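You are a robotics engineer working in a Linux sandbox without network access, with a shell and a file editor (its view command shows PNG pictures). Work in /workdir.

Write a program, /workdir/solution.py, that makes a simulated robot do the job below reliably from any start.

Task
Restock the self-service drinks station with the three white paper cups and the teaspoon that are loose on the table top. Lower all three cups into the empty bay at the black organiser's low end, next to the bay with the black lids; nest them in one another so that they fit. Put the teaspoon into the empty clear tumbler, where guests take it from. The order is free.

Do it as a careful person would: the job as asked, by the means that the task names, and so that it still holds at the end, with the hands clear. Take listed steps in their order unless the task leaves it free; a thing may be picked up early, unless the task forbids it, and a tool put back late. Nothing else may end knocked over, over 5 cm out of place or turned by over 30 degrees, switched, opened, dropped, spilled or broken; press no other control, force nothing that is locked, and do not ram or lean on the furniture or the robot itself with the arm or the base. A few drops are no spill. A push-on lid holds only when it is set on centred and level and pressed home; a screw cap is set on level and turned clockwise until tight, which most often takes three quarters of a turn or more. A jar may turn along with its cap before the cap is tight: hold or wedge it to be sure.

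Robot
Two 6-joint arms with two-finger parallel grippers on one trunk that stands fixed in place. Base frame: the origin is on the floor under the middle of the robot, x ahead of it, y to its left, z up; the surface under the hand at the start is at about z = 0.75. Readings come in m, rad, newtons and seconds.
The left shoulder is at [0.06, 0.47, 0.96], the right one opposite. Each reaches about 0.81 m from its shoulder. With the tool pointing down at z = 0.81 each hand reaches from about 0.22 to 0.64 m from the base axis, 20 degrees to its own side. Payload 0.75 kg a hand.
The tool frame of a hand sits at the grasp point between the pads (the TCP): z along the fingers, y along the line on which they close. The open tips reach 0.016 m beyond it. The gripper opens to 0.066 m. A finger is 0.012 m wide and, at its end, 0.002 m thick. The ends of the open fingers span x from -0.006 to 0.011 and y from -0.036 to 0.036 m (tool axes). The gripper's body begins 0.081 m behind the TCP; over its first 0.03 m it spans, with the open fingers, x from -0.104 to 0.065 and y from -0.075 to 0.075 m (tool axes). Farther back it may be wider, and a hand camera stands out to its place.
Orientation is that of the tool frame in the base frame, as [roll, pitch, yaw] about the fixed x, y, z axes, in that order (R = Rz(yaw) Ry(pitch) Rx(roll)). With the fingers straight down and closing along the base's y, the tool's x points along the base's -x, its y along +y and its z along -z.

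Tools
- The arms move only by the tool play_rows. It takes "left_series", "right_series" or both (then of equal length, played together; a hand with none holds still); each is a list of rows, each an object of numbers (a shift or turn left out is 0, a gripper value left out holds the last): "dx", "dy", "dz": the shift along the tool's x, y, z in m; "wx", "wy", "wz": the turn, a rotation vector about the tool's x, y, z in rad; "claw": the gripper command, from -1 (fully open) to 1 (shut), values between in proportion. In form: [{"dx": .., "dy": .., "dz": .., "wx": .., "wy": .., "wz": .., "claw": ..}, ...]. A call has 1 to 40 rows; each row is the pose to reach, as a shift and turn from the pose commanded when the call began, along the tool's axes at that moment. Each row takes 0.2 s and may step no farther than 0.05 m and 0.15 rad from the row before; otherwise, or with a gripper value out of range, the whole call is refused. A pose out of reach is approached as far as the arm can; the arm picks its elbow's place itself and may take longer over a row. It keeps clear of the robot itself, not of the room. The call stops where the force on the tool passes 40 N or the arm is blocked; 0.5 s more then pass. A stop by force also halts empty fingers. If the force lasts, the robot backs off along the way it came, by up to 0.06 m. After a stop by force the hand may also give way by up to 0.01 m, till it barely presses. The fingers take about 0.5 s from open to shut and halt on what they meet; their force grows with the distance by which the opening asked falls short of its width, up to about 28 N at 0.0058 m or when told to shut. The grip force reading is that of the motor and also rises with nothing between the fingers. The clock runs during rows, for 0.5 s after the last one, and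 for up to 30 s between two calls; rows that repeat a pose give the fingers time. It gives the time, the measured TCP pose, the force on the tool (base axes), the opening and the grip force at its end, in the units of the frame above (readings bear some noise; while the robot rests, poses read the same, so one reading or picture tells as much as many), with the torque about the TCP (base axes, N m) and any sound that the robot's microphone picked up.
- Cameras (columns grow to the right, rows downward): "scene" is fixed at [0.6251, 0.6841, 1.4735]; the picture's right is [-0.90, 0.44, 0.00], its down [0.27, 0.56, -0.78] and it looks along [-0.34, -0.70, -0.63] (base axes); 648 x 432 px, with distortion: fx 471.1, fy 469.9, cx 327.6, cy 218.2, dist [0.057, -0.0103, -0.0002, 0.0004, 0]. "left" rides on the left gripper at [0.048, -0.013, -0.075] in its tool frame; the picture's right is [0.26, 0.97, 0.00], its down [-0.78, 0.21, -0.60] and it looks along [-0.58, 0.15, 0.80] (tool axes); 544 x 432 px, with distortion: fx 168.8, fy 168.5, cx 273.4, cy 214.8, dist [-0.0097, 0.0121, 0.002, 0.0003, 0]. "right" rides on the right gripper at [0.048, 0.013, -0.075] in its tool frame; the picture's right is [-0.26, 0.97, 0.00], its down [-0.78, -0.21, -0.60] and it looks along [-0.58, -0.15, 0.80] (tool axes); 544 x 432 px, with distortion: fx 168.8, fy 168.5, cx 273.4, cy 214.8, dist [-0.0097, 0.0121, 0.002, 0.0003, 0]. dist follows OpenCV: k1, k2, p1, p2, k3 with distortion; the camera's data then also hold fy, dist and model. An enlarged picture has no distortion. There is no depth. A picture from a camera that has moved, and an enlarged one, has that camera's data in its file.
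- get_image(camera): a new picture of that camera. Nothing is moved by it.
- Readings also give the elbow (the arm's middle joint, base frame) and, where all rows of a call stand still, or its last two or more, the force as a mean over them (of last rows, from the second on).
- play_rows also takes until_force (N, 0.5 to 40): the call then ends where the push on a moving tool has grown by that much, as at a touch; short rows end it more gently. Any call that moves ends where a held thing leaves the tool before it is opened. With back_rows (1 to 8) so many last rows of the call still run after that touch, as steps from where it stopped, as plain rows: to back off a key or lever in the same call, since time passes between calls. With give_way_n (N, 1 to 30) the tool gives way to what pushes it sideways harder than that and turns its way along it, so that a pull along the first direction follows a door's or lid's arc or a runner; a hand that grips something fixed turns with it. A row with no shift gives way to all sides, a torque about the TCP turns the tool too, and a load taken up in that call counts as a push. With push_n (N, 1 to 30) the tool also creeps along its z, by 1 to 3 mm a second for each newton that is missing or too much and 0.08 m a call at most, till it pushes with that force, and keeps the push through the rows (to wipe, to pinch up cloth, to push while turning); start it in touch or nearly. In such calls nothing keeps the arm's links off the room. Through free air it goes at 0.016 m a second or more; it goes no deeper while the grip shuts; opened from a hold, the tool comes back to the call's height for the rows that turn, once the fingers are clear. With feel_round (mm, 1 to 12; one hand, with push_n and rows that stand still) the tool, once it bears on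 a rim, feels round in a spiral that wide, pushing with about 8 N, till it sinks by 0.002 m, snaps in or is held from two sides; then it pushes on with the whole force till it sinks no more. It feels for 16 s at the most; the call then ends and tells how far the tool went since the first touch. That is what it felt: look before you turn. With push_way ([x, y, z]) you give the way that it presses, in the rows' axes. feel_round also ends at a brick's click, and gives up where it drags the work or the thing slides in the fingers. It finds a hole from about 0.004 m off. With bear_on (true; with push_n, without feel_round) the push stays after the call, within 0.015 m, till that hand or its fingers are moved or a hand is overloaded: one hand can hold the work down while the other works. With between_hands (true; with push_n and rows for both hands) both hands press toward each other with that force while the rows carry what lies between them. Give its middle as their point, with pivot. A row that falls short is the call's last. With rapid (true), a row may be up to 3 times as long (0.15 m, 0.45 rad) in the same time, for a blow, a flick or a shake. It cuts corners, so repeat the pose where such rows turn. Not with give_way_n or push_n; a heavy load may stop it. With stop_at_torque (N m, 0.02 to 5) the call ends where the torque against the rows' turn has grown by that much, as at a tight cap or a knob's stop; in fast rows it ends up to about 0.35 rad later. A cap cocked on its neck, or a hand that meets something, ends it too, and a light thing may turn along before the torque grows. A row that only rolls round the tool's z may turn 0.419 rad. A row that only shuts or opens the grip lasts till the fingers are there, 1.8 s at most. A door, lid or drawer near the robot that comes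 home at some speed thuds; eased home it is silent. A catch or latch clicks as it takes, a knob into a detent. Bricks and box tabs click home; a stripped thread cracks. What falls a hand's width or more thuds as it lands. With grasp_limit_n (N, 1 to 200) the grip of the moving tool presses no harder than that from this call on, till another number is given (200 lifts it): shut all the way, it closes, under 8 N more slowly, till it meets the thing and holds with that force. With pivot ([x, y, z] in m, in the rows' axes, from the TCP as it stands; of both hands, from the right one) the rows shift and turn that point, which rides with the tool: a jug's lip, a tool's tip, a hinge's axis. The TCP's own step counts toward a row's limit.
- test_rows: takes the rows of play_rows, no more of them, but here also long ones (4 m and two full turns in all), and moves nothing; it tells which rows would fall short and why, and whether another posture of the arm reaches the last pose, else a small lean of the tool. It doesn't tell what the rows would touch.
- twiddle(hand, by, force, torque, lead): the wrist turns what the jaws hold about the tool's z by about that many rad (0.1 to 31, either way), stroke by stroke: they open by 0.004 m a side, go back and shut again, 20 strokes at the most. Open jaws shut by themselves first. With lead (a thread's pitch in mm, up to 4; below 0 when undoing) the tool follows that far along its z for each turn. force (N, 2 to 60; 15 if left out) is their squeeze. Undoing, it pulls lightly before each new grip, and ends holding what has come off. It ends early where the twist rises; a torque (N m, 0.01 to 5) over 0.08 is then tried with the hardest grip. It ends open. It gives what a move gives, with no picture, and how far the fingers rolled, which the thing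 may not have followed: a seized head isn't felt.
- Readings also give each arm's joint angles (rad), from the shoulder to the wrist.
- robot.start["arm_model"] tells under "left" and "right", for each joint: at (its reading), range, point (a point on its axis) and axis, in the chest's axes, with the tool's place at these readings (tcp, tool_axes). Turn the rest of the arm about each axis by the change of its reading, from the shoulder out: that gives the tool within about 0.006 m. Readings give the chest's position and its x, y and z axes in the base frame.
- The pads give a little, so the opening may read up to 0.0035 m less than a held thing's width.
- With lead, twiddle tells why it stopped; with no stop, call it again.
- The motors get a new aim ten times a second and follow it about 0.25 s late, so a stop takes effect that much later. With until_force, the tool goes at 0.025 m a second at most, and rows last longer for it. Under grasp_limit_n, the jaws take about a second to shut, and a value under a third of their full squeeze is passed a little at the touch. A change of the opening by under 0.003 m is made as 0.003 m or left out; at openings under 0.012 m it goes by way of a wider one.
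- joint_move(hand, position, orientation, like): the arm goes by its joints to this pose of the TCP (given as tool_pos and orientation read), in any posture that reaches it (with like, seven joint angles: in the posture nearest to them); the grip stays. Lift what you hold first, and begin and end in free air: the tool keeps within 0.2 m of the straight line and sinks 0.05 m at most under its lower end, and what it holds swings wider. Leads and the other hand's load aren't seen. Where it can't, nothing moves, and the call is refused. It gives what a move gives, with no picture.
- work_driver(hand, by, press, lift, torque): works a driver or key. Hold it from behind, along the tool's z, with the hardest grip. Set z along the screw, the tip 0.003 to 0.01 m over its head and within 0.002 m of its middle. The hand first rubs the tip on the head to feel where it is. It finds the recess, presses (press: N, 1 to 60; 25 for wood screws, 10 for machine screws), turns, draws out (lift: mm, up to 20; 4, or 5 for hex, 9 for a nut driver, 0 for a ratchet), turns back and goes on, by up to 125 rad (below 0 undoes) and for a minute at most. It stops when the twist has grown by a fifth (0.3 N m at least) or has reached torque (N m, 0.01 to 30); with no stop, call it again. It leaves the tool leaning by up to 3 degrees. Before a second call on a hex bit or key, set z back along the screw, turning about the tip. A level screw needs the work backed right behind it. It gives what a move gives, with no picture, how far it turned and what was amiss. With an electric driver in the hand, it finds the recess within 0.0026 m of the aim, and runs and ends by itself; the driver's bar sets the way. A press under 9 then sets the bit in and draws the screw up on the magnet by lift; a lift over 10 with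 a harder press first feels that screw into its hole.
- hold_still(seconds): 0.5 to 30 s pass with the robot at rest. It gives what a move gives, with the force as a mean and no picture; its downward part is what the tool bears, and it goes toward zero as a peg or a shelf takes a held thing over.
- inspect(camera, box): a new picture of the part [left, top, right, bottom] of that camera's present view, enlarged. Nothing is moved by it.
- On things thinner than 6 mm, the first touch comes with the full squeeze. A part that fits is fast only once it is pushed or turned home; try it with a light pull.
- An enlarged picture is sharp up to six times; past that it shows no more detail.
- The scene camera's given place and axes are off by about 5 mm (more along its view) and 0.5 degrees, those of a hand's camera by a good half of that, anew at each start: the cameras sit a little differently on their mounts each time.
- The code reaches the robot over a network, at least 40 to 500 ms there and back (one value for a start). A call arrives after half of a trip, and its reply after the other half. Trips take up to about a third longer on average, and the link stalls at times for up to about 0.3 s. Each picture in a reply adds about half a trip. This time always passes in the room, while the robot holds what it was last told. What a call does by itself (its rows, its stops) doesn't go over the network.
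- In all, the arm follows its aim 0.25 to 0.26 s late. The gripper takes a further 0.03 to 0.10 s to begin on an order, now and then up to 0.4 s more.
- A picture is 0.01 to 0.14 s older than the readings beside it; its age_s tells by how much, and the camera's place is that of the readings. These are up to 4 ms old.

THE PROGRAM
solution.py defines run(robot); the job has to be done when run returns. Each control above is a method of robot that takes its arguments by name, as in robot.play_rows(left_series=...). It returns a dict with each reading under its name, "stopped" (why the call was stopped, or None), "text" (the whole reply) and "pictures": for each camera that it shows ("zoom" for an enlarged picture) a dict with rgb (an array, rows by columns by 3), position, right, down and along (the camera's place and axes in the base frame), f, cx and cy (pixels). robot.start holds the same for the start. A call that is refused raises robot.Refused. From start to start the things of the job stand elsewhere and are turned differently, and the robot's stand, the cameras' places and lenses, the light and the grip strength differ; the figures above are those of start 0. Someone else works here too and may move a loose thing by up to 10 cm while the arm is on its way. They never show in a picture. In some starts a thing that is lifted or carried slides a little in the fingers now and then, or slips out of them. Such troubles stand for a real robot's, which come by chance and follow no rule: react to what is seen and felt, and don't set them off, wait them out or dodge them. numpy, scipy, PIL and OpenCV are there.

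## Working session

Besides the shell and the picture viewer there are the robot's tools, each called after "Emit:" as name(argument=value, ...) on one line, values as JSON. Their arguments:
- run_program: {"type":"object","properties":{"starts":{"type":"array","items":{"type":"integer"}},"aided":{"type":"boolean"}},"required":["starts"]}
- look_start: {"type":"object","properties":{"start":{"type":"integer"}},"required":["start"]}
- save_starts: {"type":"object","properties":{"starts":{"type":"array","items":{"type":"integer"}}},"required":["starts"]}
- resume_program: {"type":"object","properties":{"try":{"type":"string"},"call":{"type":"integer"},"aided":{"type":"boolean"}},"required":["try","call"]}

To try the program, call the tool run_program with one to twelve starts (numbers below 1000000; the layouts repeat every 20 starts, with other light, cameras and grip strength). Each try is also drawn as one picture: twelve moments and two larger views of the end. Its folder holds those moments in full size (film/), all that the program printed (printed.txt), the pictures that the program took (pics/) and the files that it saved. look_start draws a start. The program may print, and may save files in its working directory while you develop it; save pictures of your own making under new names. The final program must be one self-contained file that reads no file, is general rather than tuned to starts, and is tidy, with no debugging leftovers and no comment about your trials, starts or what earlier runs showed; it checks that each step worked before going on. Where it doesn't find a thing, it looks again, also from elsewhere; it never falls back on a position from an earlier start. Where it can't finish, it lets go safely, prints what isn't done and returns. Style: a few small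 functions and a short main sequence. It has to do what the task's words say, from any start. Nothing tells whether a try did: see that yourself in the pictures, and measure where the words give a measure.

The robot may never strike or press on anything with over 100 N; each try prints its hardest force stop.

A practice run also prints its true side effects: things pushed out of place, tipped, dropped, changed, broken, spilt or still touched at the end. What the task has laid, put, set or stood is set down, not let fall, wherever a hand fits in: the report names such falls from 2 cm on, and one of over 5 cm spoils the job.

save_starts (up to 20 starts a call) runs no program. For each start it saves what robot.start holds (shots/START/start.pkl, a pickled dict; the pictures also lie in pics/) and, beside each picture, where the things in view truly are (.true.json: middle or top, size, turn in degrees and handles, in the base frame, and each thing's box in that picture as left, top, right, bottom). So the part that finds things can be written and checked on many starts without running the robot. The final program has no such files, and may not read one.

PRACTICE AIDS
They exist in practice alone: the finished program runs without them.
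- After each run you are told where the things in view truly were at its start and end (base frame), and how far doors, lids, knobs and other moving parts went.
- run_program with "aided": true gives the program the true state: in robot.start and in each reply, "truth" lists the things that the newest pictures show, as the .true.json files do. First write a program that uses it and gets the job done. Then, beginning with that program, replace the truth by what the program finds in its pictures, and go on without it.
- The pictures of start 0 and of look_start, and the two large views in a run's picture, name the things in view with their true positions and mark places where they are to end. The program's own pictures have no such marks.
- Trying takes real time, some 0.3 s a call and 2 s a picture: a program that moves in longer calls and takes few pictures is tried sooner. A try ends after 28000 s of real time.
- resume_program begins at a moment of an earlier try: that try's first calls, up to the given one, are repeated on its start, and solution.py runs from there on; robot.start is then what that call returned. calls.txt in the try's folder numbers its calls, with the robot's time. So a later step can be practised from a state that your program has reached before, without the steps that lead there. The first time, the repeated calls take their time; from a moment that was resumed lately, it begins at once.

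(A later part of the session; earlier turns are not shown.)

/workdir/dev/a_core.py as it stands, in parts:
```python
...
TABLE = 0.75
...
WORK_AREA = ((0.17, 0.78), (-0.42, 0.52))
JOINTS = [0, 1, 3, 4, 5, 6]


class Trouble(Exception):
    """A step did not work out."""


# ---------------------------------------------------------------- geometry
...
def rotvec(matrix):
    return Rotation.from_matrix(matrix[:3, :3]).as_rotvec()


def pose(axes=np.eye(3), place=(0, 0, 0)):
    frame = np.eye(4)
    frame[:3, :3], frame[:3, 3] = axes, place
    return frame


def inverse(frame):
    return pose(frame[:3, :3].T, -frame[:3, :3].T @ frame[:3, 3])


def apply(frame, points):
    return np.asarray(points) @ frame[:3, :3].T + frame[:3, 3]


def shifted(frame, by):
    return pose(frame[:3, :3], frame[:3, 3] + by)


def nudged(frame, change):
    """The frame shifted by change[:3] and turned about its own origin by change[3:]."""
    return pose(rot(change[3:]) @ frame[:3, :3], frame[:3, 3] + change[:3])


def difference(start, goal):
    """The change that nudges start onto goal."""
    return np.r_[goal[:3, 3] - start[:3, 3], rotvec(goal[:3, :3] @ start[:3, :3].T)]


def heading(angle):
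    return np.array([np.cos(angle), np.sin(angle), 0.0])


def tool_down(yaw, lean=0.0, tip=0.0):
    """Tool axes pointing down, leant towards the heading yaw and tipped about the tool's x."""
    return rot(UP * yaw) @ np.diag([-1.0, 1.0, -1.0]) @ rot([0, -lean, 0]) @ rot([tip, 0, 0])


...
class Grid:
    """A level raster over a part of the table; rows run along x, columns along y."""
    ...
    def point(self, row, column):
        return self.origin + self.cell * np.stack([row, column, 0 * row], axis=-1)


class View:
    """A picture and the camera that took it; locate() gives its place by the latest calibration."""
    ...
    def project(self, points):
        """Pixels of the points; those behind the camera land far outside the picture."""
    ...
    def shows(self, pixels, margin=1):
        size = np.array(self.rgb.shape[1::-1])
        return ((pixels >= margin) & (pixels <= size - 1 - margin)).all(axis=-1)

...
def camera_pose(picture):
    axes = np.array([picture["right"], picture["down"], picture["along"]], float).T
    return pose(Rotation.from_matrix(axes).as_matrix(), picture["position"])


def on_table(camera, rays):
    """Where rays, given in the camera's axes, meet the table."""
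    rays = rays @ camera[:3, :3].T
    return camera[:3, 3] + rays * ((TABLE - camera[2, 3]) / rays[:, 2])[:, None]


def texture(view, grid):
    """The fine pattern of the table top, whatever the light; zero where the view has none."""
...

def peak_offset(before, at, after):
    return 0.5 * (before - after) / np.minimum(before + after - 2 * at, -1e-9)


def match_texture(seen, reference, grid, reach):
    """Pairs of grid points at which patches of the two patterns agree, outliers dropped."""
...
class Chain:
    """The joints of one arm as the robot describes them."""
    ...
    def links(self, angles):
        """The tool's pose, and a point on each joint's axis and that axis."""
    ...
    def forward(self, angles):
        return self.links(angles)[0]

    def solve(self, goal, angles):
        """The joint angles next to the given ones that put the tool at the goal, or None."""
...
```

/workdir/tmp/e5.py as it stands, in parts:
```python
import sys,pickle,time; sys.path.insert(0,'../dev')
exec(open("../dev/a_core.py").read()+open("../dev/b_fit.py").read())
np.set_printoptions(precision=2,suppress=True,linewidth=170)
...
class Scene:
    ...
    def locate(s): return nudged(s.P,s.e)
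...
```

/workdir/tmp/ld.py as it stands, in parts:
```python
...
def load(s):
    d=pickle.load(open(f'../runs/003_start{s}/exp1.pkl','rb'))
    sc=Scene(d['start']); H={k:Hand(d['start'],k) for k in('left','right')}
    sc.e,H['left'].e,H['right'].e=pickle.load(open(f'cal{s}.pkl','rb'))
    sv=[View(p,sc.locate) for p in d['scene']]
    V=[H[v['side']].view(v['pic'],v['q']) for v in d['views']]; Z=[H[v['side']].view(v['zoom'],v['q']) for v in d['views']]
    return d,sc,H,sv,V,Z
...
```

View /workdir/tmp/a.png

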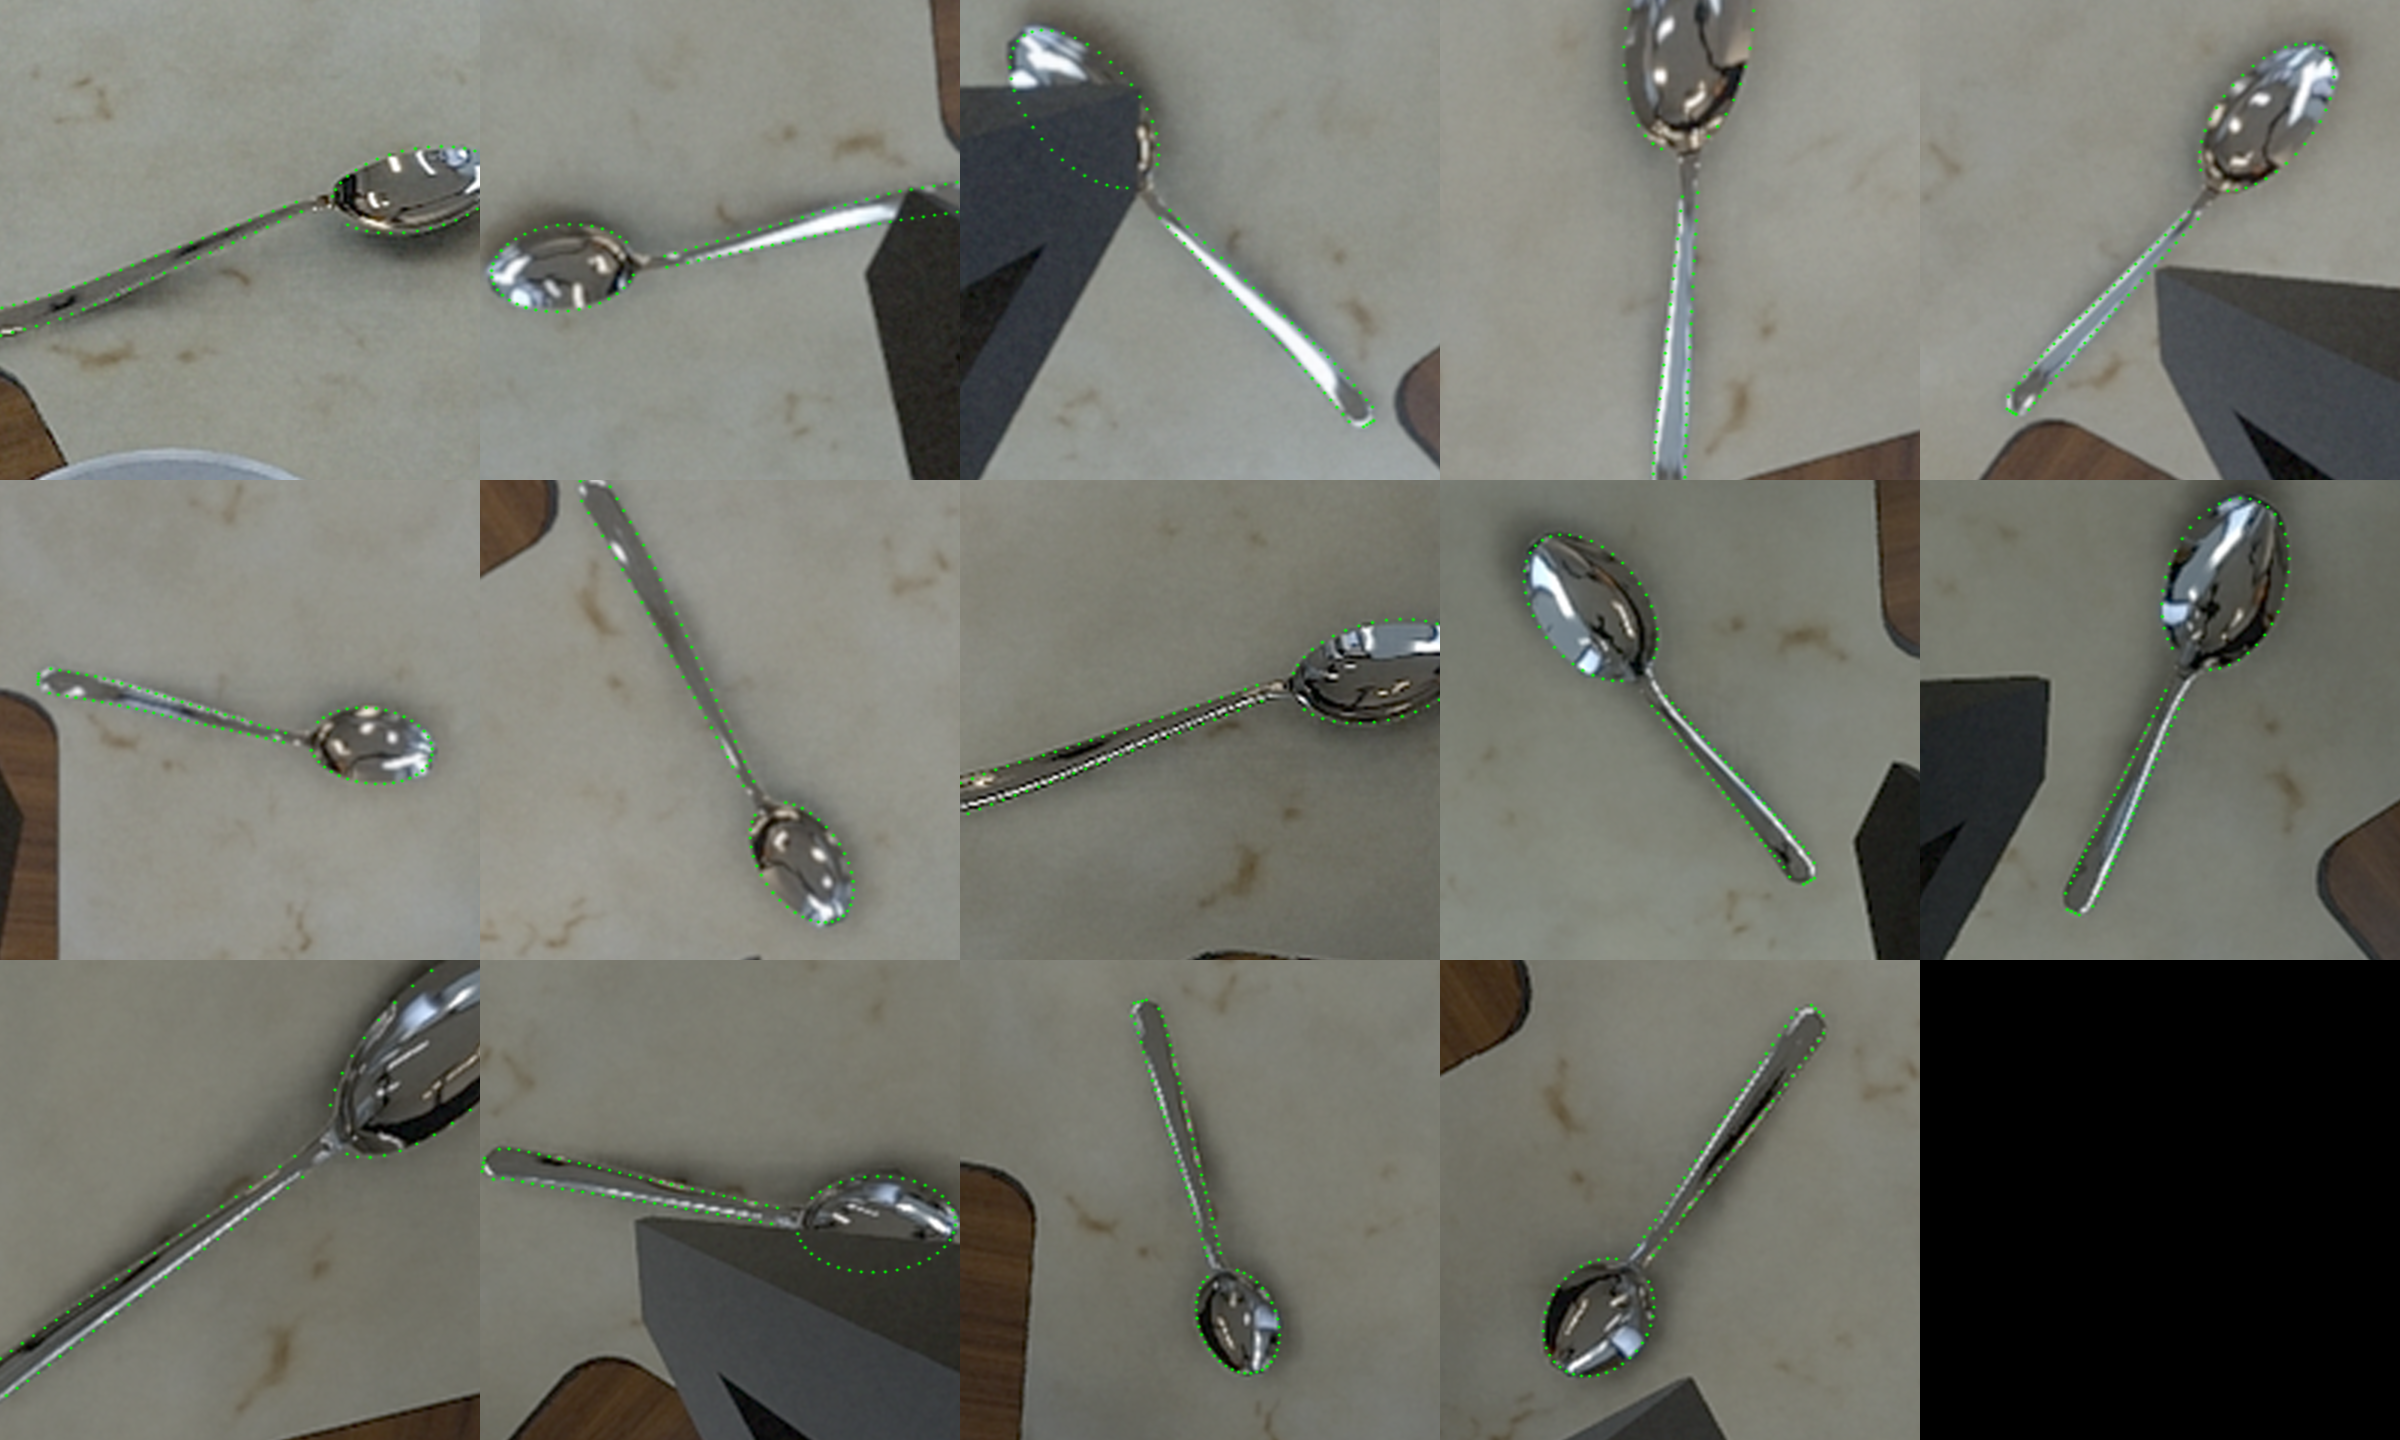

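```bash
cd /workdir/dev; cat > c_robot.py <<'E'


# ---------------------------------------------------------------- cameras and arms

class Camera:
    """One of the robot's cameras; error holds its calibration."""

    def __init__(self, robot, name):
        self.robot, self.name, self.lens = robot, name, robot.start["pictures"][name]

    def enlarged(self, box):
        picture = self.robot.inspect(camera=self.name, box=[int(side) for side in box])["pictures"]["zoom"]
        return View(picture, self.placing(picture))

    def look_at(self, points, least=1.0):
        """Pictures, enlarged at least that many times, that together show the points."""
        whole = View(self.lens, self.placing())
        size = np.array(whole.rgb.shape[1::-1])
        pixels = whole.project(np.reshape(points, (-1, 3)))
        pixels = pixels[whole.shows(pixels)]
        if len(pixels) == 0:
            return []
        low, high = np.maximum(pixels.min(axis=0) - 6, 0), np.minimum(pixels.max(axis=0) + 6, size)
        tile = size * np.clip(((high - low) / size).max(), 1 / 6, 1 / least)
        counts = np.maximum(np.ceil((high - low - 12) / (tile - 12) - 1e-6), 1)
        offsets = [(np.arange(n) - (n - 1) / 2) * (step - 12) for n, step in zip(counts, tile)]
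        corners = [np.clip((low + high - tile) / 2 + [x, y], 0, size - tile) for x in offsets[0] for y in offsets[1]]
        return [self.enlarged([*corner, *(corner + tile)]) for corner in corners
                if ((pixels >= corner) & (pixels <= corner + tile)).all(axis=1).any()]


class SceneCamera(Camera):
    ERROR_SPREAD = np.array([0.006] * 3 + [0.007] * 3)

    def __init__(self, robot):
        super().__init__(robot, "scene")
        self.error, self.given = np.zeros(6), camera_pose(self.lens)

    def placing(self, picture=None):
        return lambda: nudged(self.given, self.error)


class Hand(Camera):
    """An arm with its gripper and camera. Poses are true ones: the readings corrected by the calibration
    (offsets of the joints, of the whole arm, of the camera on its mount, and of the fingers)."""

    ERROR_SPREAD = np.array([0.03, 0.001, 0.001, 0.07, 0.07, 0.07] + [0.015] * 3 + [0.003] * 3 + [0.005] * 3)
    OPEN = 0.066

    def __init__(self, robot, name):
        super().__init__(robot, name)
        self.side = 1 if name == "left" else -1
        self.chain = Chain(robot.start["arm_model"][name], robot.start["chest position"])
        self.shoulder = self.chain.points[1]
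        self.error, self.finger_offset = np.zeros(15), np.zeros(3)
        self.mount = inverse(self.read(robot.start)) @ camera_pose(self.lens)
        self.aim, self.aim_known = self.angles, False
        self.lags, self.ways = np.zeros((3, 6)), np.zeros(6, int)

    def read(self, reply):
        tool = pose(Rotation.from_euler("xyz", reply[self.name + "_orientation"]).as_matrix(),
                    reply[self.name + "_tool_pos"])
        self.angles = np.array(reply[self.name + "_joint angles"])[JOINTS]
        self.angles = self.angles_for(tool)
        self.width = reply[self.name + "_width"]
        return tool

    def angles_for(self, read_tool):
        """Joint angles from a read pose, which is given more finely than they are."""
        angles = self.chain.solve(read_tool, self.angles)
        return self.angles if angles is None else angles

    def flange(self, angles):
        return shifted(self.chain.forward(angles + self.error[:6]), self.error[6:9])

    def tool(self, angles=None):
        return self.flange(self.angles if angles is None else angles) @ pose(place=self.finger_offset)

    def placing(self, picture=None):
        if picture is not None:
            self.angles = self.angles_for(camera_pose(picture) @ inverse(self.mount))
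        angles = self.angles
        return lambda: self.flange(angles) @ nudged(self.mount, self.error[9:])

    def radial(self, point):
        """The heading from the shoulder to the point."""
        return np.arctan2(point[1] - self.shoulder[1], point[0] - self.shoulder[0])

    def posture(self, goal, near=None):
        """Joint angles for a pose, well clear of the limits and of the stretched and straight-wrist postures."""
        flange = shifted(goal @ pose(place=-self.finger_offset), -self.error[6:9])
        seed = self.chain.rough_solution(flange) if near is None else near + self.error[:6]
        angles = None if seed is None else self.chain.solve(flange, seed)
        if angles is None:
            return None
        angles = angles - self.error[:6]
        return angles if self.freedom(angles) > 0 else None

    def freedom(self, angles):
        """How far the posture is from the nearest limit."""
        low, high = self.chain.limits.T
        return min((angles - low).min() - 0.06, (high - angles).min() - 0.06, angles[2] - 0.45, angles[4] - 0.25)

    def line(self, goal, start=None, step=0.01):
        """Postures along the straight way to a pose, or None where the arm cannot follow it."""
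        path = [self.angles if start is None else start]
        first = self.tool(path[0])
        change = difference(first, goal)
        count = int(np.ceil(max(np.linalg.norm(change[:3]) / step, np.linalg.norm(change[3:]) / (5 * step), 1)))
        for part in np.arange(1, count + 1) / count:
            path.append(self.posture(nudged(first, change * part), path[-1]))
            if path[-1] is None:
                return None
        return path[1:]

    def play(self, aims, width=None, **options):
        """Sends joint aims as rows; a stop leaves the commanded pose unknown."""
        origin, rows = inverse(self.chain.forward(self.aim)), []
        for aim in aims:
            step = origin @ self.chain.forward(aim)
            rows.append(dict(zip(("dx", "dy", "dz", "wx", "wy", "wz"), map(float, np.r_[step[:3, 3], rotvec(step)]))))
            if width is not None:
                rows[-1]["claw"] = float(1 - 2 * width / self.OPEN)
        reply = self.robot.play_rows(**{self.name + "_series": rows}, **options)
        self.read(reply)
        self.aim = aims[-1]
        if reply["stopped"]:
            self.aim, self.aim_known = self.angles + self.lags[1:].mean(axis=0), False
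            self.ways[:] = 0
        return reply["stopped"]

    def follow(self, path, width=None, **options):
        """Moves through postures. Each joint is aimed ahead by the lag that its friction last showed in that
        direction. Returns why the move was stopped, or None."""
        for first in range(0, len(path), 39):
            before, lag, aims = self.angles, self.aim - self.angles, []
            for angles in path[first:first + 39] + [path[first:first + 39][-1]]:
                moves = np.abs(angles - before) > 0.0004
                self.ways = np.where(moves, np.sign(angles - before), self.ways).astype(int)
                wanted = np.where(self.ways == 0, lag, self.lags[self.ways, range(6)])
                before, lag = np.where(moves, angles, before), lag + np.clip(wanted - lag, -0.025, 0.025)
                aims.append(angles + lag)
            stopped = self.play(aims, width, **options)
            if stopped:
                return stopped
            self.lags[self.ways, range(6)] = np.clip(self.aim - self.angles, -0.06, 0.06)
        return None

    def sweep(self, goal, start=None):
        """Postures evenly spaced in the joints up to the goal posture."""
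        start = self.angles if start is None else start
        count = int(np.ceil(max(np.abs(goal - start) @ [0.6, 0.6, 0.45, 0.2, 0.2, 0] / 0.025,
                                np.abs(goal - start).sum() / 0.1, 1)))
        return list(np.linspace(start, goal, count + 1)[1:])

    def jump(self, goal):
        """A move by the joints through free air, after which the commanded pose is known."""
        tool = self.chain.forward(goal)
        self.read(self.robot.joint_move(hand=self.name, position=tool[:3, 3].tolist(),
                                        orientation=Rotation.from_matrix(tool[:3, :3]).as_euler("xyz").tolist(),
                                        like=np.insert(goal, 2, 0).tolist()))
        self.aim, self.aim_known = goal, True
        self.ways[:] = 0

    def move(self, goal, step=0.01, within=None, width=None, **options):
        """Moves straight to a pose and, if asked, corrects until it is within that distance of it."""
        for _ in range(4):
            path = self.line(goal, step=step)
            if path is None:
                raise Trouble(f"the {self.name} arm cannot reach a pose")
            stopped = self.follow(path, width, **options)
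            if stopped or within is None or np.linalg.norm(difference(self.tool(), goal)[:3]) < within:
                return stopped
        return None

    def grip(self, width, **options):
        self.play([self.aim] * 4, width, **options)


def calibrate(scene, hands):
    """Finds the errors of the arms and cameras from the table's pattern, seen by the scene camera and, in
    several postures, by each hand."""
    tiles = scene.look_at(Grid(WORK_AREA, TABLE, 0.02).points, least=2.5)
    views = []
    for hand in hands:
        for x, y, z, roll, lean, tip in CALIBRATION_POSES:
            place = np.array([x, hand.side * y, z])
            axes = tool_down(hand.radial(place) + hand.side * roll, lean, hand.side * tip)
            hand.follow(hand.sweep(hand.posture(pose(axes, place))))
            views.append(hand.enlarged(HAND_VIEW))
        hand.follow(hand.sweep(parked(hand)))
    cameras = [scene, *hands]
    spread = np.concatenate([camera.ERROR_SPREAD for camera in cameras])

    def misfit(errors):
        for camera, error in zip(cameras, np.split(errors, np.cumsum([len(c.error) for c in cameras]))):
            camera.error = error
        fixed = tiles[0].locate()
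        return np.concatenate([(on_table(view.locate(), own) - on_table(fixed, other))[:, :2].ravel() / cell
                               for view, own, other in pairs] + [0.5 * errors / spread])

    errors = np.zeros(len(spread))
    for cell, reach in ((0.002, 0.07), (0.001, 0.006)):
        grid = Grid(WORK_AREA, TABLE, cell)
        reference, pairs = merged([texture(tile, grid) for tile in tiles]), []
        for view in views:
            own, other = match_texture(texture(view, grid), reference, grid, reach)
            pairs.append((view, apply(inverse(view.locate()), own), apply(inverse(tiles[0].locate()), other)))
        errors = least_squares(misfit, errors, x_scale=spread, loss="soft_l1").x
        print([len(p[1]) for p in pairs], misfit(errors).std() * cell * 1000)
    return tiles, views


def parked(hand):
    place = hand.shoulder + [0.25, hand.side * 0.06, 0.17]
    return hand.posture(pose(tool_down(hand.radial(place)), place))
E
python3 - <<'E'
s=open('a_core.py').read()
s=s.replace('''JOINTS = [0, 1, 3, 4, 5, 6]
''','''JOINTS = [0, 1, 3, 4, 5, 6]
HAND_VIEW = (90, 0, 454, 289)
CALIBRATION_POSES = [  # x, y, z, roll, lean, tip of the left hand; mirrored for the right one
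    (0.36, 0.28, 1.04, 0.0, -0.4, 0.0), (0.36, 0.18, 1.02, 1.6, -0.4, 0.0), (0.36, 0.12, 1.02, 0.3, -0.1, 0.45),
    (0.30, 0.05, 0.99, -0.6, 0.25, 0.0), (0.32, 0.10, 1.00, -2.3, -0.3, 0.0), (0.48, 0.20, 1.00, -1.2, 0.0, -0.3),
    (0.34, 0.22, 1.08, -0.8, -0.3, 0.0)]
''')
s=s.replace('''def peak_offset''','''def merged(layers):
    """The mean of layers that are zero where they have no data."""
    return np.sum(layers, axis=0) / np.maximum(np.count_nonzero(layers, axis=0), 1).astype(np.float32)


def peak_offset''')
s+='''
    def rough_solution(self, goal):
        """Joint angles for the goal in closed form, elbow up and wrist bent forward; None if out of reach."""
        shoulder, elbow, wrist = self.points[[1, 2, 4]]
        target = apply(goal @ inverse(self.tool), wrist) - shoulder
        upper, lower, far = map(np.linalg.norm, (elbow - shoulder, wrist - elbow, target))
        if far > upper + lower:
            return None
        bend = np.arccos((far ** 2 - upper ** 2 - lower ** 2) / (2 * upper * lower))
        turns = np.zeros(6)
        turns[2] = bend - angle_about(self.axes[2], elbow - shoulder, wrist - elbow)
        turns[0] = angle_about(self.axes[0], wrist - shoulder, target)
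        _, points, axes = self.links(self.zero + turns)
        turns[1] = angle_about(axes[1], points[4] - shoulder, target)
        _, _, axes = self.links(self.zero + turns)
        last = goal[:3, :3] @ self.tool[:3, :3].T @ self.axes[5]
        turns[3] = angle_about(axes[3], axes[5], last)
        _, _, axes = self.links(self.zero + turns)
        turns[4] = angle_about(axes[4], axes[5], last)
        tool, _, axes = self.links(self.zero + turns)
        turns[5] = angle_about(axes[5], tool[:3, 0], goal[:3, 0])
        return (self.zero + turns + np.pi) % (2 * np.pi) - np.pi
'''
s=s.replace('''def heading(angle):''','''def angle_about(axis, start, goal):
    """The turn about the axis that brings one direction nearest to another."""
    return np.arctan2(axis @ np.cross(start, goal), start @ goal - (axis @ start) * (axis @ goal))


def heading(angle):''')
open('a_core.py','w').write(s)
E
cat > ../tmp/t1.py <<'E'
import pickle,time
exec(''.join(open('../dev/'+f).read() for f in('a_core.py','b_fit.py','c_robot.py')))
np.set_printoptions(precision=3,suppress=True,linewidth=170)
class Rb: pass
r=Rb(); r.start=pickle.load(open('../shots/1/start.pkl','rb'))
for n in('left','right'):
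    hand=Hand(r,n); print(parked(hand))
    for x, y, z, roll, lean, tip in CALIBRATION_POSES:
        place = np.array([x, hand.side * y, z])
        axes = tool_down(hand.radial(place) + hand.side * roll, lean, hand.side * tip)
        t=time.time(); q=hand.posture(pose(axes,place)); print(q,hand.chain.rough_solution(pose(axes,place)),time.time()-t)
E
cd ../tmp; python3 t1.py
```

```text
[-0.236 -0.312  1.662 -0.     1.793 -0.001]
[ 0.565  0.254  1.355 -0.     1.934 -0.001] [ 0.565  0.254  1.355 -0.     1.934 -0.001] 0.006088733673095703
[0.583 0.222 1.467 0.396 1.522 1.38 ] [0.583 0.222 1.467 0.396 1.522 1.38 ] 0.005311250686645508
[0.67  0.361 1.279 0.458 1.553 0.109] [0.67  0.361 1.279 0.458 1.553 0.109] 0.0051043033599853516
[ 0.989  0.306  1.414  0.162  1.228 -0.703] [ 0.989  0.306  1.414  0.162  1.228 -0.703] 0.005867958068847656
[ 1.065  0.205  1.535 -0.258  1.233 -2.129] [ 1.065  0.205  1.535 -0.258  1.233 -2.129] 0.006105899810791016
[ 0.62   0.306  1.39  -0.131  1.174 -1.118] [ 0.62   0.306  1.39  -0.131  1.174 -1.118] 0.006376028060913086
[ 0.83   0.207  1.265 -0.202  1.897 -0.742] [ 0.83   0.207  1.265 -0.202  1.897 -0.742] 0.005468130111694336
[-0.236 -0.312  1.661  0.     1.793 -0.001]
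[ 0.565  0.254  1.354  0.     1.934 -0.001] [ 0.565  0.254  1.354  0.     1.934 -0.001] 0.006067514419555664
[0.583 0.222 1.467 0.396 1.522 1.38 ] [0.583 0.222 1.467 0.396 1.522 1.38 ] 0.0061075687408447266
[0.669 0.361 1.278 0.458 1.553 0.109] [0.669 0.361 1.278 0.458 1.553 0.109] 0.0055768489837646484
[ 0.989  0.306  1.413  0.162  1.228 -0.703] [ 0.989  0.306  1.414  0.162  1.228 -0.703] 0.005695343017578125
[ 1.065  0.205  1.535 -0.258  1.233 -2.129] [ 1.065  0.205  1.535 -0.258  1.233 -2.129] 0.005858898162841797
[ 0.62   0.306  1.389 -0.131  1.175 -1.118] [ 0.62   0.306  1.39  -0.131  1.175 -1.118] 0.0067596435546875
[ 0.83   0.208  1.264 -0.203  1.897 -0.743] [ 0.83   0.208  1.264 -0.202  1.897 -0.743] 0.0071887969970703125
```

```bash
cd /workdir && ls -la . dev tmp runs && cat dev/a_core.py
```

```text
.:
total 40
drwxr-xr-x  8 agent agent 4096 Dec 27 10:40 .
drwxr-xr-x 22 root  root  4096 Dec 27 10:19 ..
drwxr-xr-x  2 agent agent 4096 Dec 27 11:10 dev
drwxr-xr-x  2 agent agent 4096 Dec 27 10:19 pics
drwxr-xr-x  5 agent agent 4096 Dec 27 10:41 runs
drwxr-xr-x 22 agent agent 4096 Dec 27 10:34 shots
-rw-r--r--  1 agent agent 6239 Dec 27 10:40 solution.py
drwxr-xr-x  3 agent agent 4096 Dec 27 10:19 start0
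drwxr-xr-x  2 agent agent 4096 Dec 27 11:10 tmp

dev:
total 48
drwxr-xr-x 2 agent agent  4096 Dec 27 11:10 .
drwxr-xr-x 8 agent agent  4096 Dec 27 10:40 ..
-rw-r--r-- 1 agent agent 10392 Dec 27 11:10 a_core.py
-rw-r--r-- 1 agent agent  4439 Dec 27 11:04 b_fit.py
-rw-r--r-- 1 agent agent 10731 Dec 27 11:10 c_robot.py
-rw-r--r-- 1 agent agent  2248 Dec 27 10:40 exp1.py
-rw-r--r-- 1 agent agent  3991 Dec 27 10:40 lib0.py

runs:
total 20
drwxr-xr-x 5 agent agent 4096 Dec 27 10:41 .
drwxr-xr-x 8 agent agent 4096 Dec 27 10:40 ..
drwxr-xr-x 4 agent agent 4096 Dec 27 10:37 002_start0
drwxr-xr-x 4 agent agent 4096 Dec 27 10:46 003_start0
drwxr-xr-x 4 agent agent 4096 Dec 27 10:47 003_start5

tmp:
total 12052
drwxr-xr-x 2 agent agent    4096 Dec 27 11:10 .
drwxr-xr-x 8 agent agent    4096 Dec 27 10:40 ..
-rw-r--r-- 1 agent agent 2887137 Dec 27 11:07 a.png
-rw-r--r-- 1 agent agent     498 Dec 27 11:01 cal0.pkl
-rw-r--r-- 1 agent agent     498 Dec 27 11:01 cal5.pkl
-rw-r--r-- 1 agent agent     836 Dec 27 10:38 e1.py
-rw-r--r-- 1 agent agent    1282 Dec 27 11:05 e10.py
-rw-r--r-- 1 agent agent    1496 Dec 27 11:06 e11.py
-rw-r--r-- 1 agent agent    1365 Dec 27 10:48 e2.py
-rw-r--r-- 1 agent agent    2928 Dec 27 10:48 e3.py
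-rw-r--r-- 1 agent agent    1425 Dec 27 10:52 e4.py
-rw-r--r-- 1 agent agent    2766 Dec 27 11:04 e5.py
-rw-r--r-- 1 agent agent     239 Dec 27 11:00 e6.py
-rw-r--r-- 1 agent agent     384 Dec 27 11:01 e7.py
-rw-r--r-- 1 agent agent     601 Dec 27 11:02 e8.py
-rw-r--r-- 1 agent agent    1158 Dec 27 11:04 e9.py
-rw-r--r-- 1 agent agent    1425 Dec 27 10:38 geo.py
-rw-r--r-- 1 agent agent    1268 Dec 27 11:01 ld.py
-rw-r--r-- 1 agent agent 2439820 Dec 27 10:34 m0.png
-rw-r--r-- 1 agent agent 2367910 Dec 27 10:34 m1.png
-rw-r--r-- 1 agent agent 2250549 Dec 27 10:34 m2.png
-rw-r--r-- 1 agent agent  788725 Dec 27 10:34 m3.png
-rw-r--r-- 1 agent agent    4434 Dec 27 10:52 o0
-rw-r--r-- 1 agent agent    4453 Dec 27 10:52 o5
-rw-r--r-- 1 agent agent  719961 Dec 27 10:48 ortho0.png
-rw-r--r-- 1 agent agent  732798 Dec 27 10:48 ortho5.png
-rw-r--r-- 1 agent agent   23678 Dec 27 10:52 reg0.pkl
-rw-r--r-- 1 agent agent   23678 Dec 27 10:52 reg5.pkl
-rw-r--r-- 1 agent agent     624 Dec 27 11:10 t1.py
-rw-r--r-- 1 agent agent    1045 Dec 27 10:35 truth.py
from functools import cached_property

import cv2
import numpy as np
from scipy.ndimage import gaussian_filter1d
from scipy.optimize import least_squares
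from scipy.spatial.transform import Rotation

TABLE = 0.75
UP = np.array([0.0, 0.0, 1.0])
WORK_AREA = ((0.17, 0.78), (-0.42, 0.52))
JOINTS = [0, 1, 3, 4, 5, 6]
HAND_VIEW = (90, 0, 454, 289)
CALIBRATION_POSES = [  # x, y, z, roll, lean, tip of the left hand; mirrored for the right one
    (0.36, 0.28, 1.04, 0.0, -0.4, 0.0), (0.36, 0.18, 1.02, 1.6, -0.4, 0.0), (0.36, 0.12, 1.02, 0.3, -0.1, 0.45),
    (0.30, 0.05, 0.99, -0.6, 0.25, 0.0), (0.32, 0.10, 1.00, -2.3, -0.3, 0.0), (0.48, 0.20, 1.00, -1.2, 0.0, -0.3),
    (0.34, 0.22, 1.08, -0.8, -0.3, 0.0)]


class Trouble(Exception):
    """A step did not work out."""


# ---------------------------------------------------------------- geometry

def unit(v):
    v = np.asarray(v, float)
    return v / np.linalg.norm(v, axis=-1, keepdims=True)


def rot(vector):
    return cv2.Rodrigues(np.asarray(vector, float))[0]


def rotvec(matrix):
    return Rotation.from_matrix(matrix[:3, :3]).as_rotvec()


def pose(axes=np.eye(3), place=(0, 0, 0)):
    frame = np.eye(4)
    frame[:3, :3], frame[:3, 3] = axes, place
    return frame


def inverse(frame):
    return pose(frame[:3, :3].T, -frame[:3, :3].T @ frame[:3, 3])


def apply(frame, points):
    return np.asarray(points) @ frame[:3, :3].T + frame[:3, 3]


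def shifted(frame, by):
    return pose(frame[:3, :3], frame[:3, 3] + by)


def nudged(frame, change):
    """The frame shifted by change[:3] and turned about its own origin by change[3:]."""
    return pose(rot(change[3:]) @ frame[:3, :3], frame[:3, 3] + change[:3])


def difference(start, goal):
    """The change that nudges start onto goal."""
    return np.r_[goal[:3, 3] - start[:3, 3], rotvec(goal[:3, :3] @ start[:3, :3].T)]


def angle_about(axis, start, goal):
    """The turn about the axis that brings one direction nearest to another."""
    return np.arctan2(axis @ np.cross(start, goal), start @ goal - (axis @ start) * (axis @ goal))


def heading(angle):
    return np.array([np.cos(angle), np.sin(angle), 0.0])


def tool_down(yaw, lean=0.0, tip=0.0):
    """Tool axes pointing down, leant towards the heading yaw and tipped about the tool's x."""
    return rot(UP * yaw) @ np.diag([-1.0, 1.0, -1.0]) @ rot([0, -lean, 0]) @ rot([tip, 0, 0])


def circle(radius, height=0.0, count=72):
    angles = np.linspace(0, 2 * np.pi, count, endpoint=False)
    return np.c_[radius * np.cos(angles), radius * np.sin(angles), np.full(count, height)]


# ---------------------------------------------------------------- pictures

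class Grid:
    """A level raster over a part of the table; rows run along x, columns along y."""

    def __init__(self, area, height, cell):
        self.cell, self.origin = cell, np.array([area[0][0], area[1][0], height])
        x, y = np.meshgrid(*(np.arange(*span, cell) for span in area), indexing="ij")
        self.points = np.dstack([x, y, np.full_like(x, height)]).astype(np.float32)

    def point(self, row, column):
        return self.origin + self.cell * np.stack([row, column, 0 * row], axis=-1)


class View:
    """A picture and the camera that took it; locate() gives its place by the latest calibration."""

    def __init__(self, picture, locate):
        self.rgb, self.locate = picture["rgb"], locate
        self.focus = np.array([picture["f"], picture.get("fy", picture["f"])])
        self.centre = np.array([picture["cx"], picture["cy"]])
        self.dist = np.asarray(picture.get("dist", np.zeros(5)), float)

    @cached_property
    def slopes(self):
        return slopes(self.rgb, 0.9)

    def project(self, points):
        """Pixels of the points; those behind the camera land far outside the picture."""
        local = apply(inverse(self.locate()), points)
        x, y = (np.clip(local[..., i] / np.maximum(local[..., 2], 1e-6), -3, 3) for i in (0, 1))
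        k1, k2, p1, p2, k3 = self.dist
        r2 = x * x + y * y
        gain = 1 + r2 * (k1 + r2 * (k2 + r2 * k3))
        bent = np.stack([x * gain + 2 * p1 * x * y + p2 * (r2 + 2 * x * x),
                         y * gain + 2 * p2 * x * y + p1 * (r2 + 2 * y * y)], axis=-1)
        return np.where(((r2 < 5) & (local[..., 2] > 0.005))[..., None], bent * self.focus + self.centre, -1e4)

    def shows(self, pixels, margin=1):
        size = np.array(self.rgb.shape[1::-1])
        return ((pixels >= margin) & (pixels <= size - 1 - margin)).all(axis=-1)

    def from_above(self, grid):
        """The picture redrawn on the grid, and where that is valid."""
        pixels = self.project(grid.points).astype(np.float32)
        drawn = cv2.remap(self.rgb, pixels, None, cv2.INTER_LINEAR, borderMode=cv2.BORDER_REPLICATE)
        return drawn, self.shows(pixels)


def camera_pose(picture):
    axes = np.array([picture["right"], picture["down"], picture["along"]], float).T
    return pose(Rotation.from_matrix(axes).as_matrix(), picture["position"])


def on_table(camera, rays):
    """Where rays, given in the camera's axes, meet the table."""
    rays = rays @ camera[:3, :3].T
    return camera[:3, 3] + rays * ((TABLE - camera[2, 3]) / rays[:, 2])[:, None]


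def texture(view, grid):
    """The fine pattern of the table top, whatever the light; zero where the view has none."""
    rgb, valid = view.from_above(grid)
    camera = view.locate()[:3, 3]
    valid &= np.linalg.norm(grid.points - camera, axis=2) < 2.2 * (camera[2] - TABLE)
    grey = np.log(rgb[..., 1:].mean(axis=2, dtype=np.float32) + 8)
    fine = cv2.GaussianBlur(grey, (0, 0), 0.0015 / grid.cell) - cv2.GaussianBlur(grey, (0, 0), 0.006 / grid.cell)
    return np.tanh(fine / 0.03) * cv2.erode(valid.astype(np.uint8), np.ones((9, 9)))


def merged(layers):
    """The mean of layers that are zero where they have no data."""
    return np.sum(layers, axis=0) / np.maximum(np.count_nonzero(layers, axis=0), 1).astype(np.float32)


def peak_offset(before, at, after):
    return 0.5 * (before - after) / np.minimum(before + after - 2 * at, -1e-9)


def match_texture(seen, reference, grid, reach):
    """Pairs of grid points at which patches of the two patterns agree, outliers dropped."""
    half, reach = round(0.02 / grid.cell), round(reach / grid.cell)
    padded, pairs = np.pad(reference, reach), []
    for i in range(half, seen.shape[0] - half, half):
        for j in range(half, seen.shape[1] - half, half):
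            patch = seen[i - half:i + half + 1, j - half:j + half + 1]
            if (patch == 0).mean() > 0.05:
                continue
            window = padded[i - half:i + half + 1 + 2 * reach, j - half:j + half + 1 + 2 * reach]
            fit = cv2.matchTemplate(window, patch, cv2.TM_CCOEFF_NORMED)
            a, b = np.unravel_index(fit.argmax(), fit.shape)
            if fit[a, b] > 0.5 and 0 < a < 2 * reach and 0 < b < 2 * reach:
                pairs.append([i, j, i + a - reach + peak_offset(*fit[a - 1:a + 2, b]),
                              j + b - reach + peak_offset(*fit[a, b - 1:b + 2])])
    pairs = np.array(pairs, float).reshape(-1, 4)
    keep = np.zeros(len(pairs), bool)
    if len(pairs) >= 15:
        keep = cv2.findHomography(pairs[:, :2], pairs[:, 2:], cv2.RANSAC, 1.2, maxIters=5000)[1].ravel() > 0
    pairs = pairs[keep] if keep.sum() >= 15 else pairs[:0]
    return grid.point(*pairs[:, :2].T), grid.point(*pairs[:, 2:].T)


# ---------------------------------------------------------------- kinematics

class Chain:
    """The joints of one arm as the robot describes them."""

    def __init__(self, model, chest):
        self.zero, self.limits = np.array(model["at"])[JOINTS], np.array(model["range"])[JOINTS]
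        self.points, self.axes = np.array(model["point"])[JOINTS] + chest, unit(np.array(model["axis"])[JOINTS])
        axes = Rotation.from_matrix(np.array(model["tool_axes"]).T).as_matrix()
        self.tool = pose(axes, np.array(model["tcp"]) + chest)

    def links(self, angles):
        """The tool's pose, and a point on each joint's axis and that axis."""
        frame, points, axes = np.eye(4), [], []
        for point, axis, turn in zip(self.points, self.axes, angles - self.zero):
            points.append(apply(frame, point))
            axes.append(frame[:3, :3] @ axis)
            turned = rot(axis * turn)
            frame = frame @ pose(turned, point - turned @ point)
        return frame @ self.tool, np.array(points), np.array(axes)

    def forward(self, angles):
        return self.links(angles)[0]

    def solve(self, goal, angles):
        """The joint angles next to the given ones that put the tool at the goal, or None."""
        for _ in range(30):
            tool, points, axes = self.links(angles)
            error = difference(tool, goal)
            if np.abs(error).max() < 2e-5:
                return angles
            jacobian = np.c_[np.cross(axes, tool[:3, 3] - points), axes].T
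            step = np.linalg.solve(jacobian.T @ jacobian + 1e-6 * np.eye(6), jacobian.T @ error)
            angles = angles + step * min(1, 0.5 / np.abs(step).max())
        return None

    def rough_solution(self, goal):
        """Joint angles for the goal in closed form, elbow up and wrist bent forward; None if out of reach."""
        shoulder, elbow, wrist = self.points[[1, 2, 4]]
        target = apply(goal @ inverse(self.tool), wrist) - shoulder
        upper, lower, far = map(np.linalg.norm, (elbow - shoulder, wrist - elbow, target))
        if far > upper + lower:
            return None
        bend = np.arccos((far ** 2 - upper ** 2 - lower ** 2) / (2 * upper * lower))
        turns = np.zeros(6)
        turns[2] = bend - angle_about(self.axes[2], elbow - shoulder, wrist - elbow)
        turns[0] = angle_about(self.axes[0], wrist - shoulder, target)
        _, points, axes = self.links(self.zero + turns)
        turns[1] = angle_about(axes[1], points[4] - shoulder, target)
        _, _, axes = self.links(self.zero + turns)
        last = goal[:3, :3] @ self.tool[:3, :3].T @ self.axes[5]
        turns[3] = angle_about(axes[3], axes[5], last)
        _, _, axes = self.links(self.zero + turns)
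        turns[4] = angle_about(axes[4], axes[5], last)
        tool, _, axes = self.links(self.zero + turns)
        turns[5] = angle_about(axes[5], tool[:3, 0], goal[:3, 0])
        return (self.zero + turns + np.pi) % (2 * np.pi) - np.pi
```

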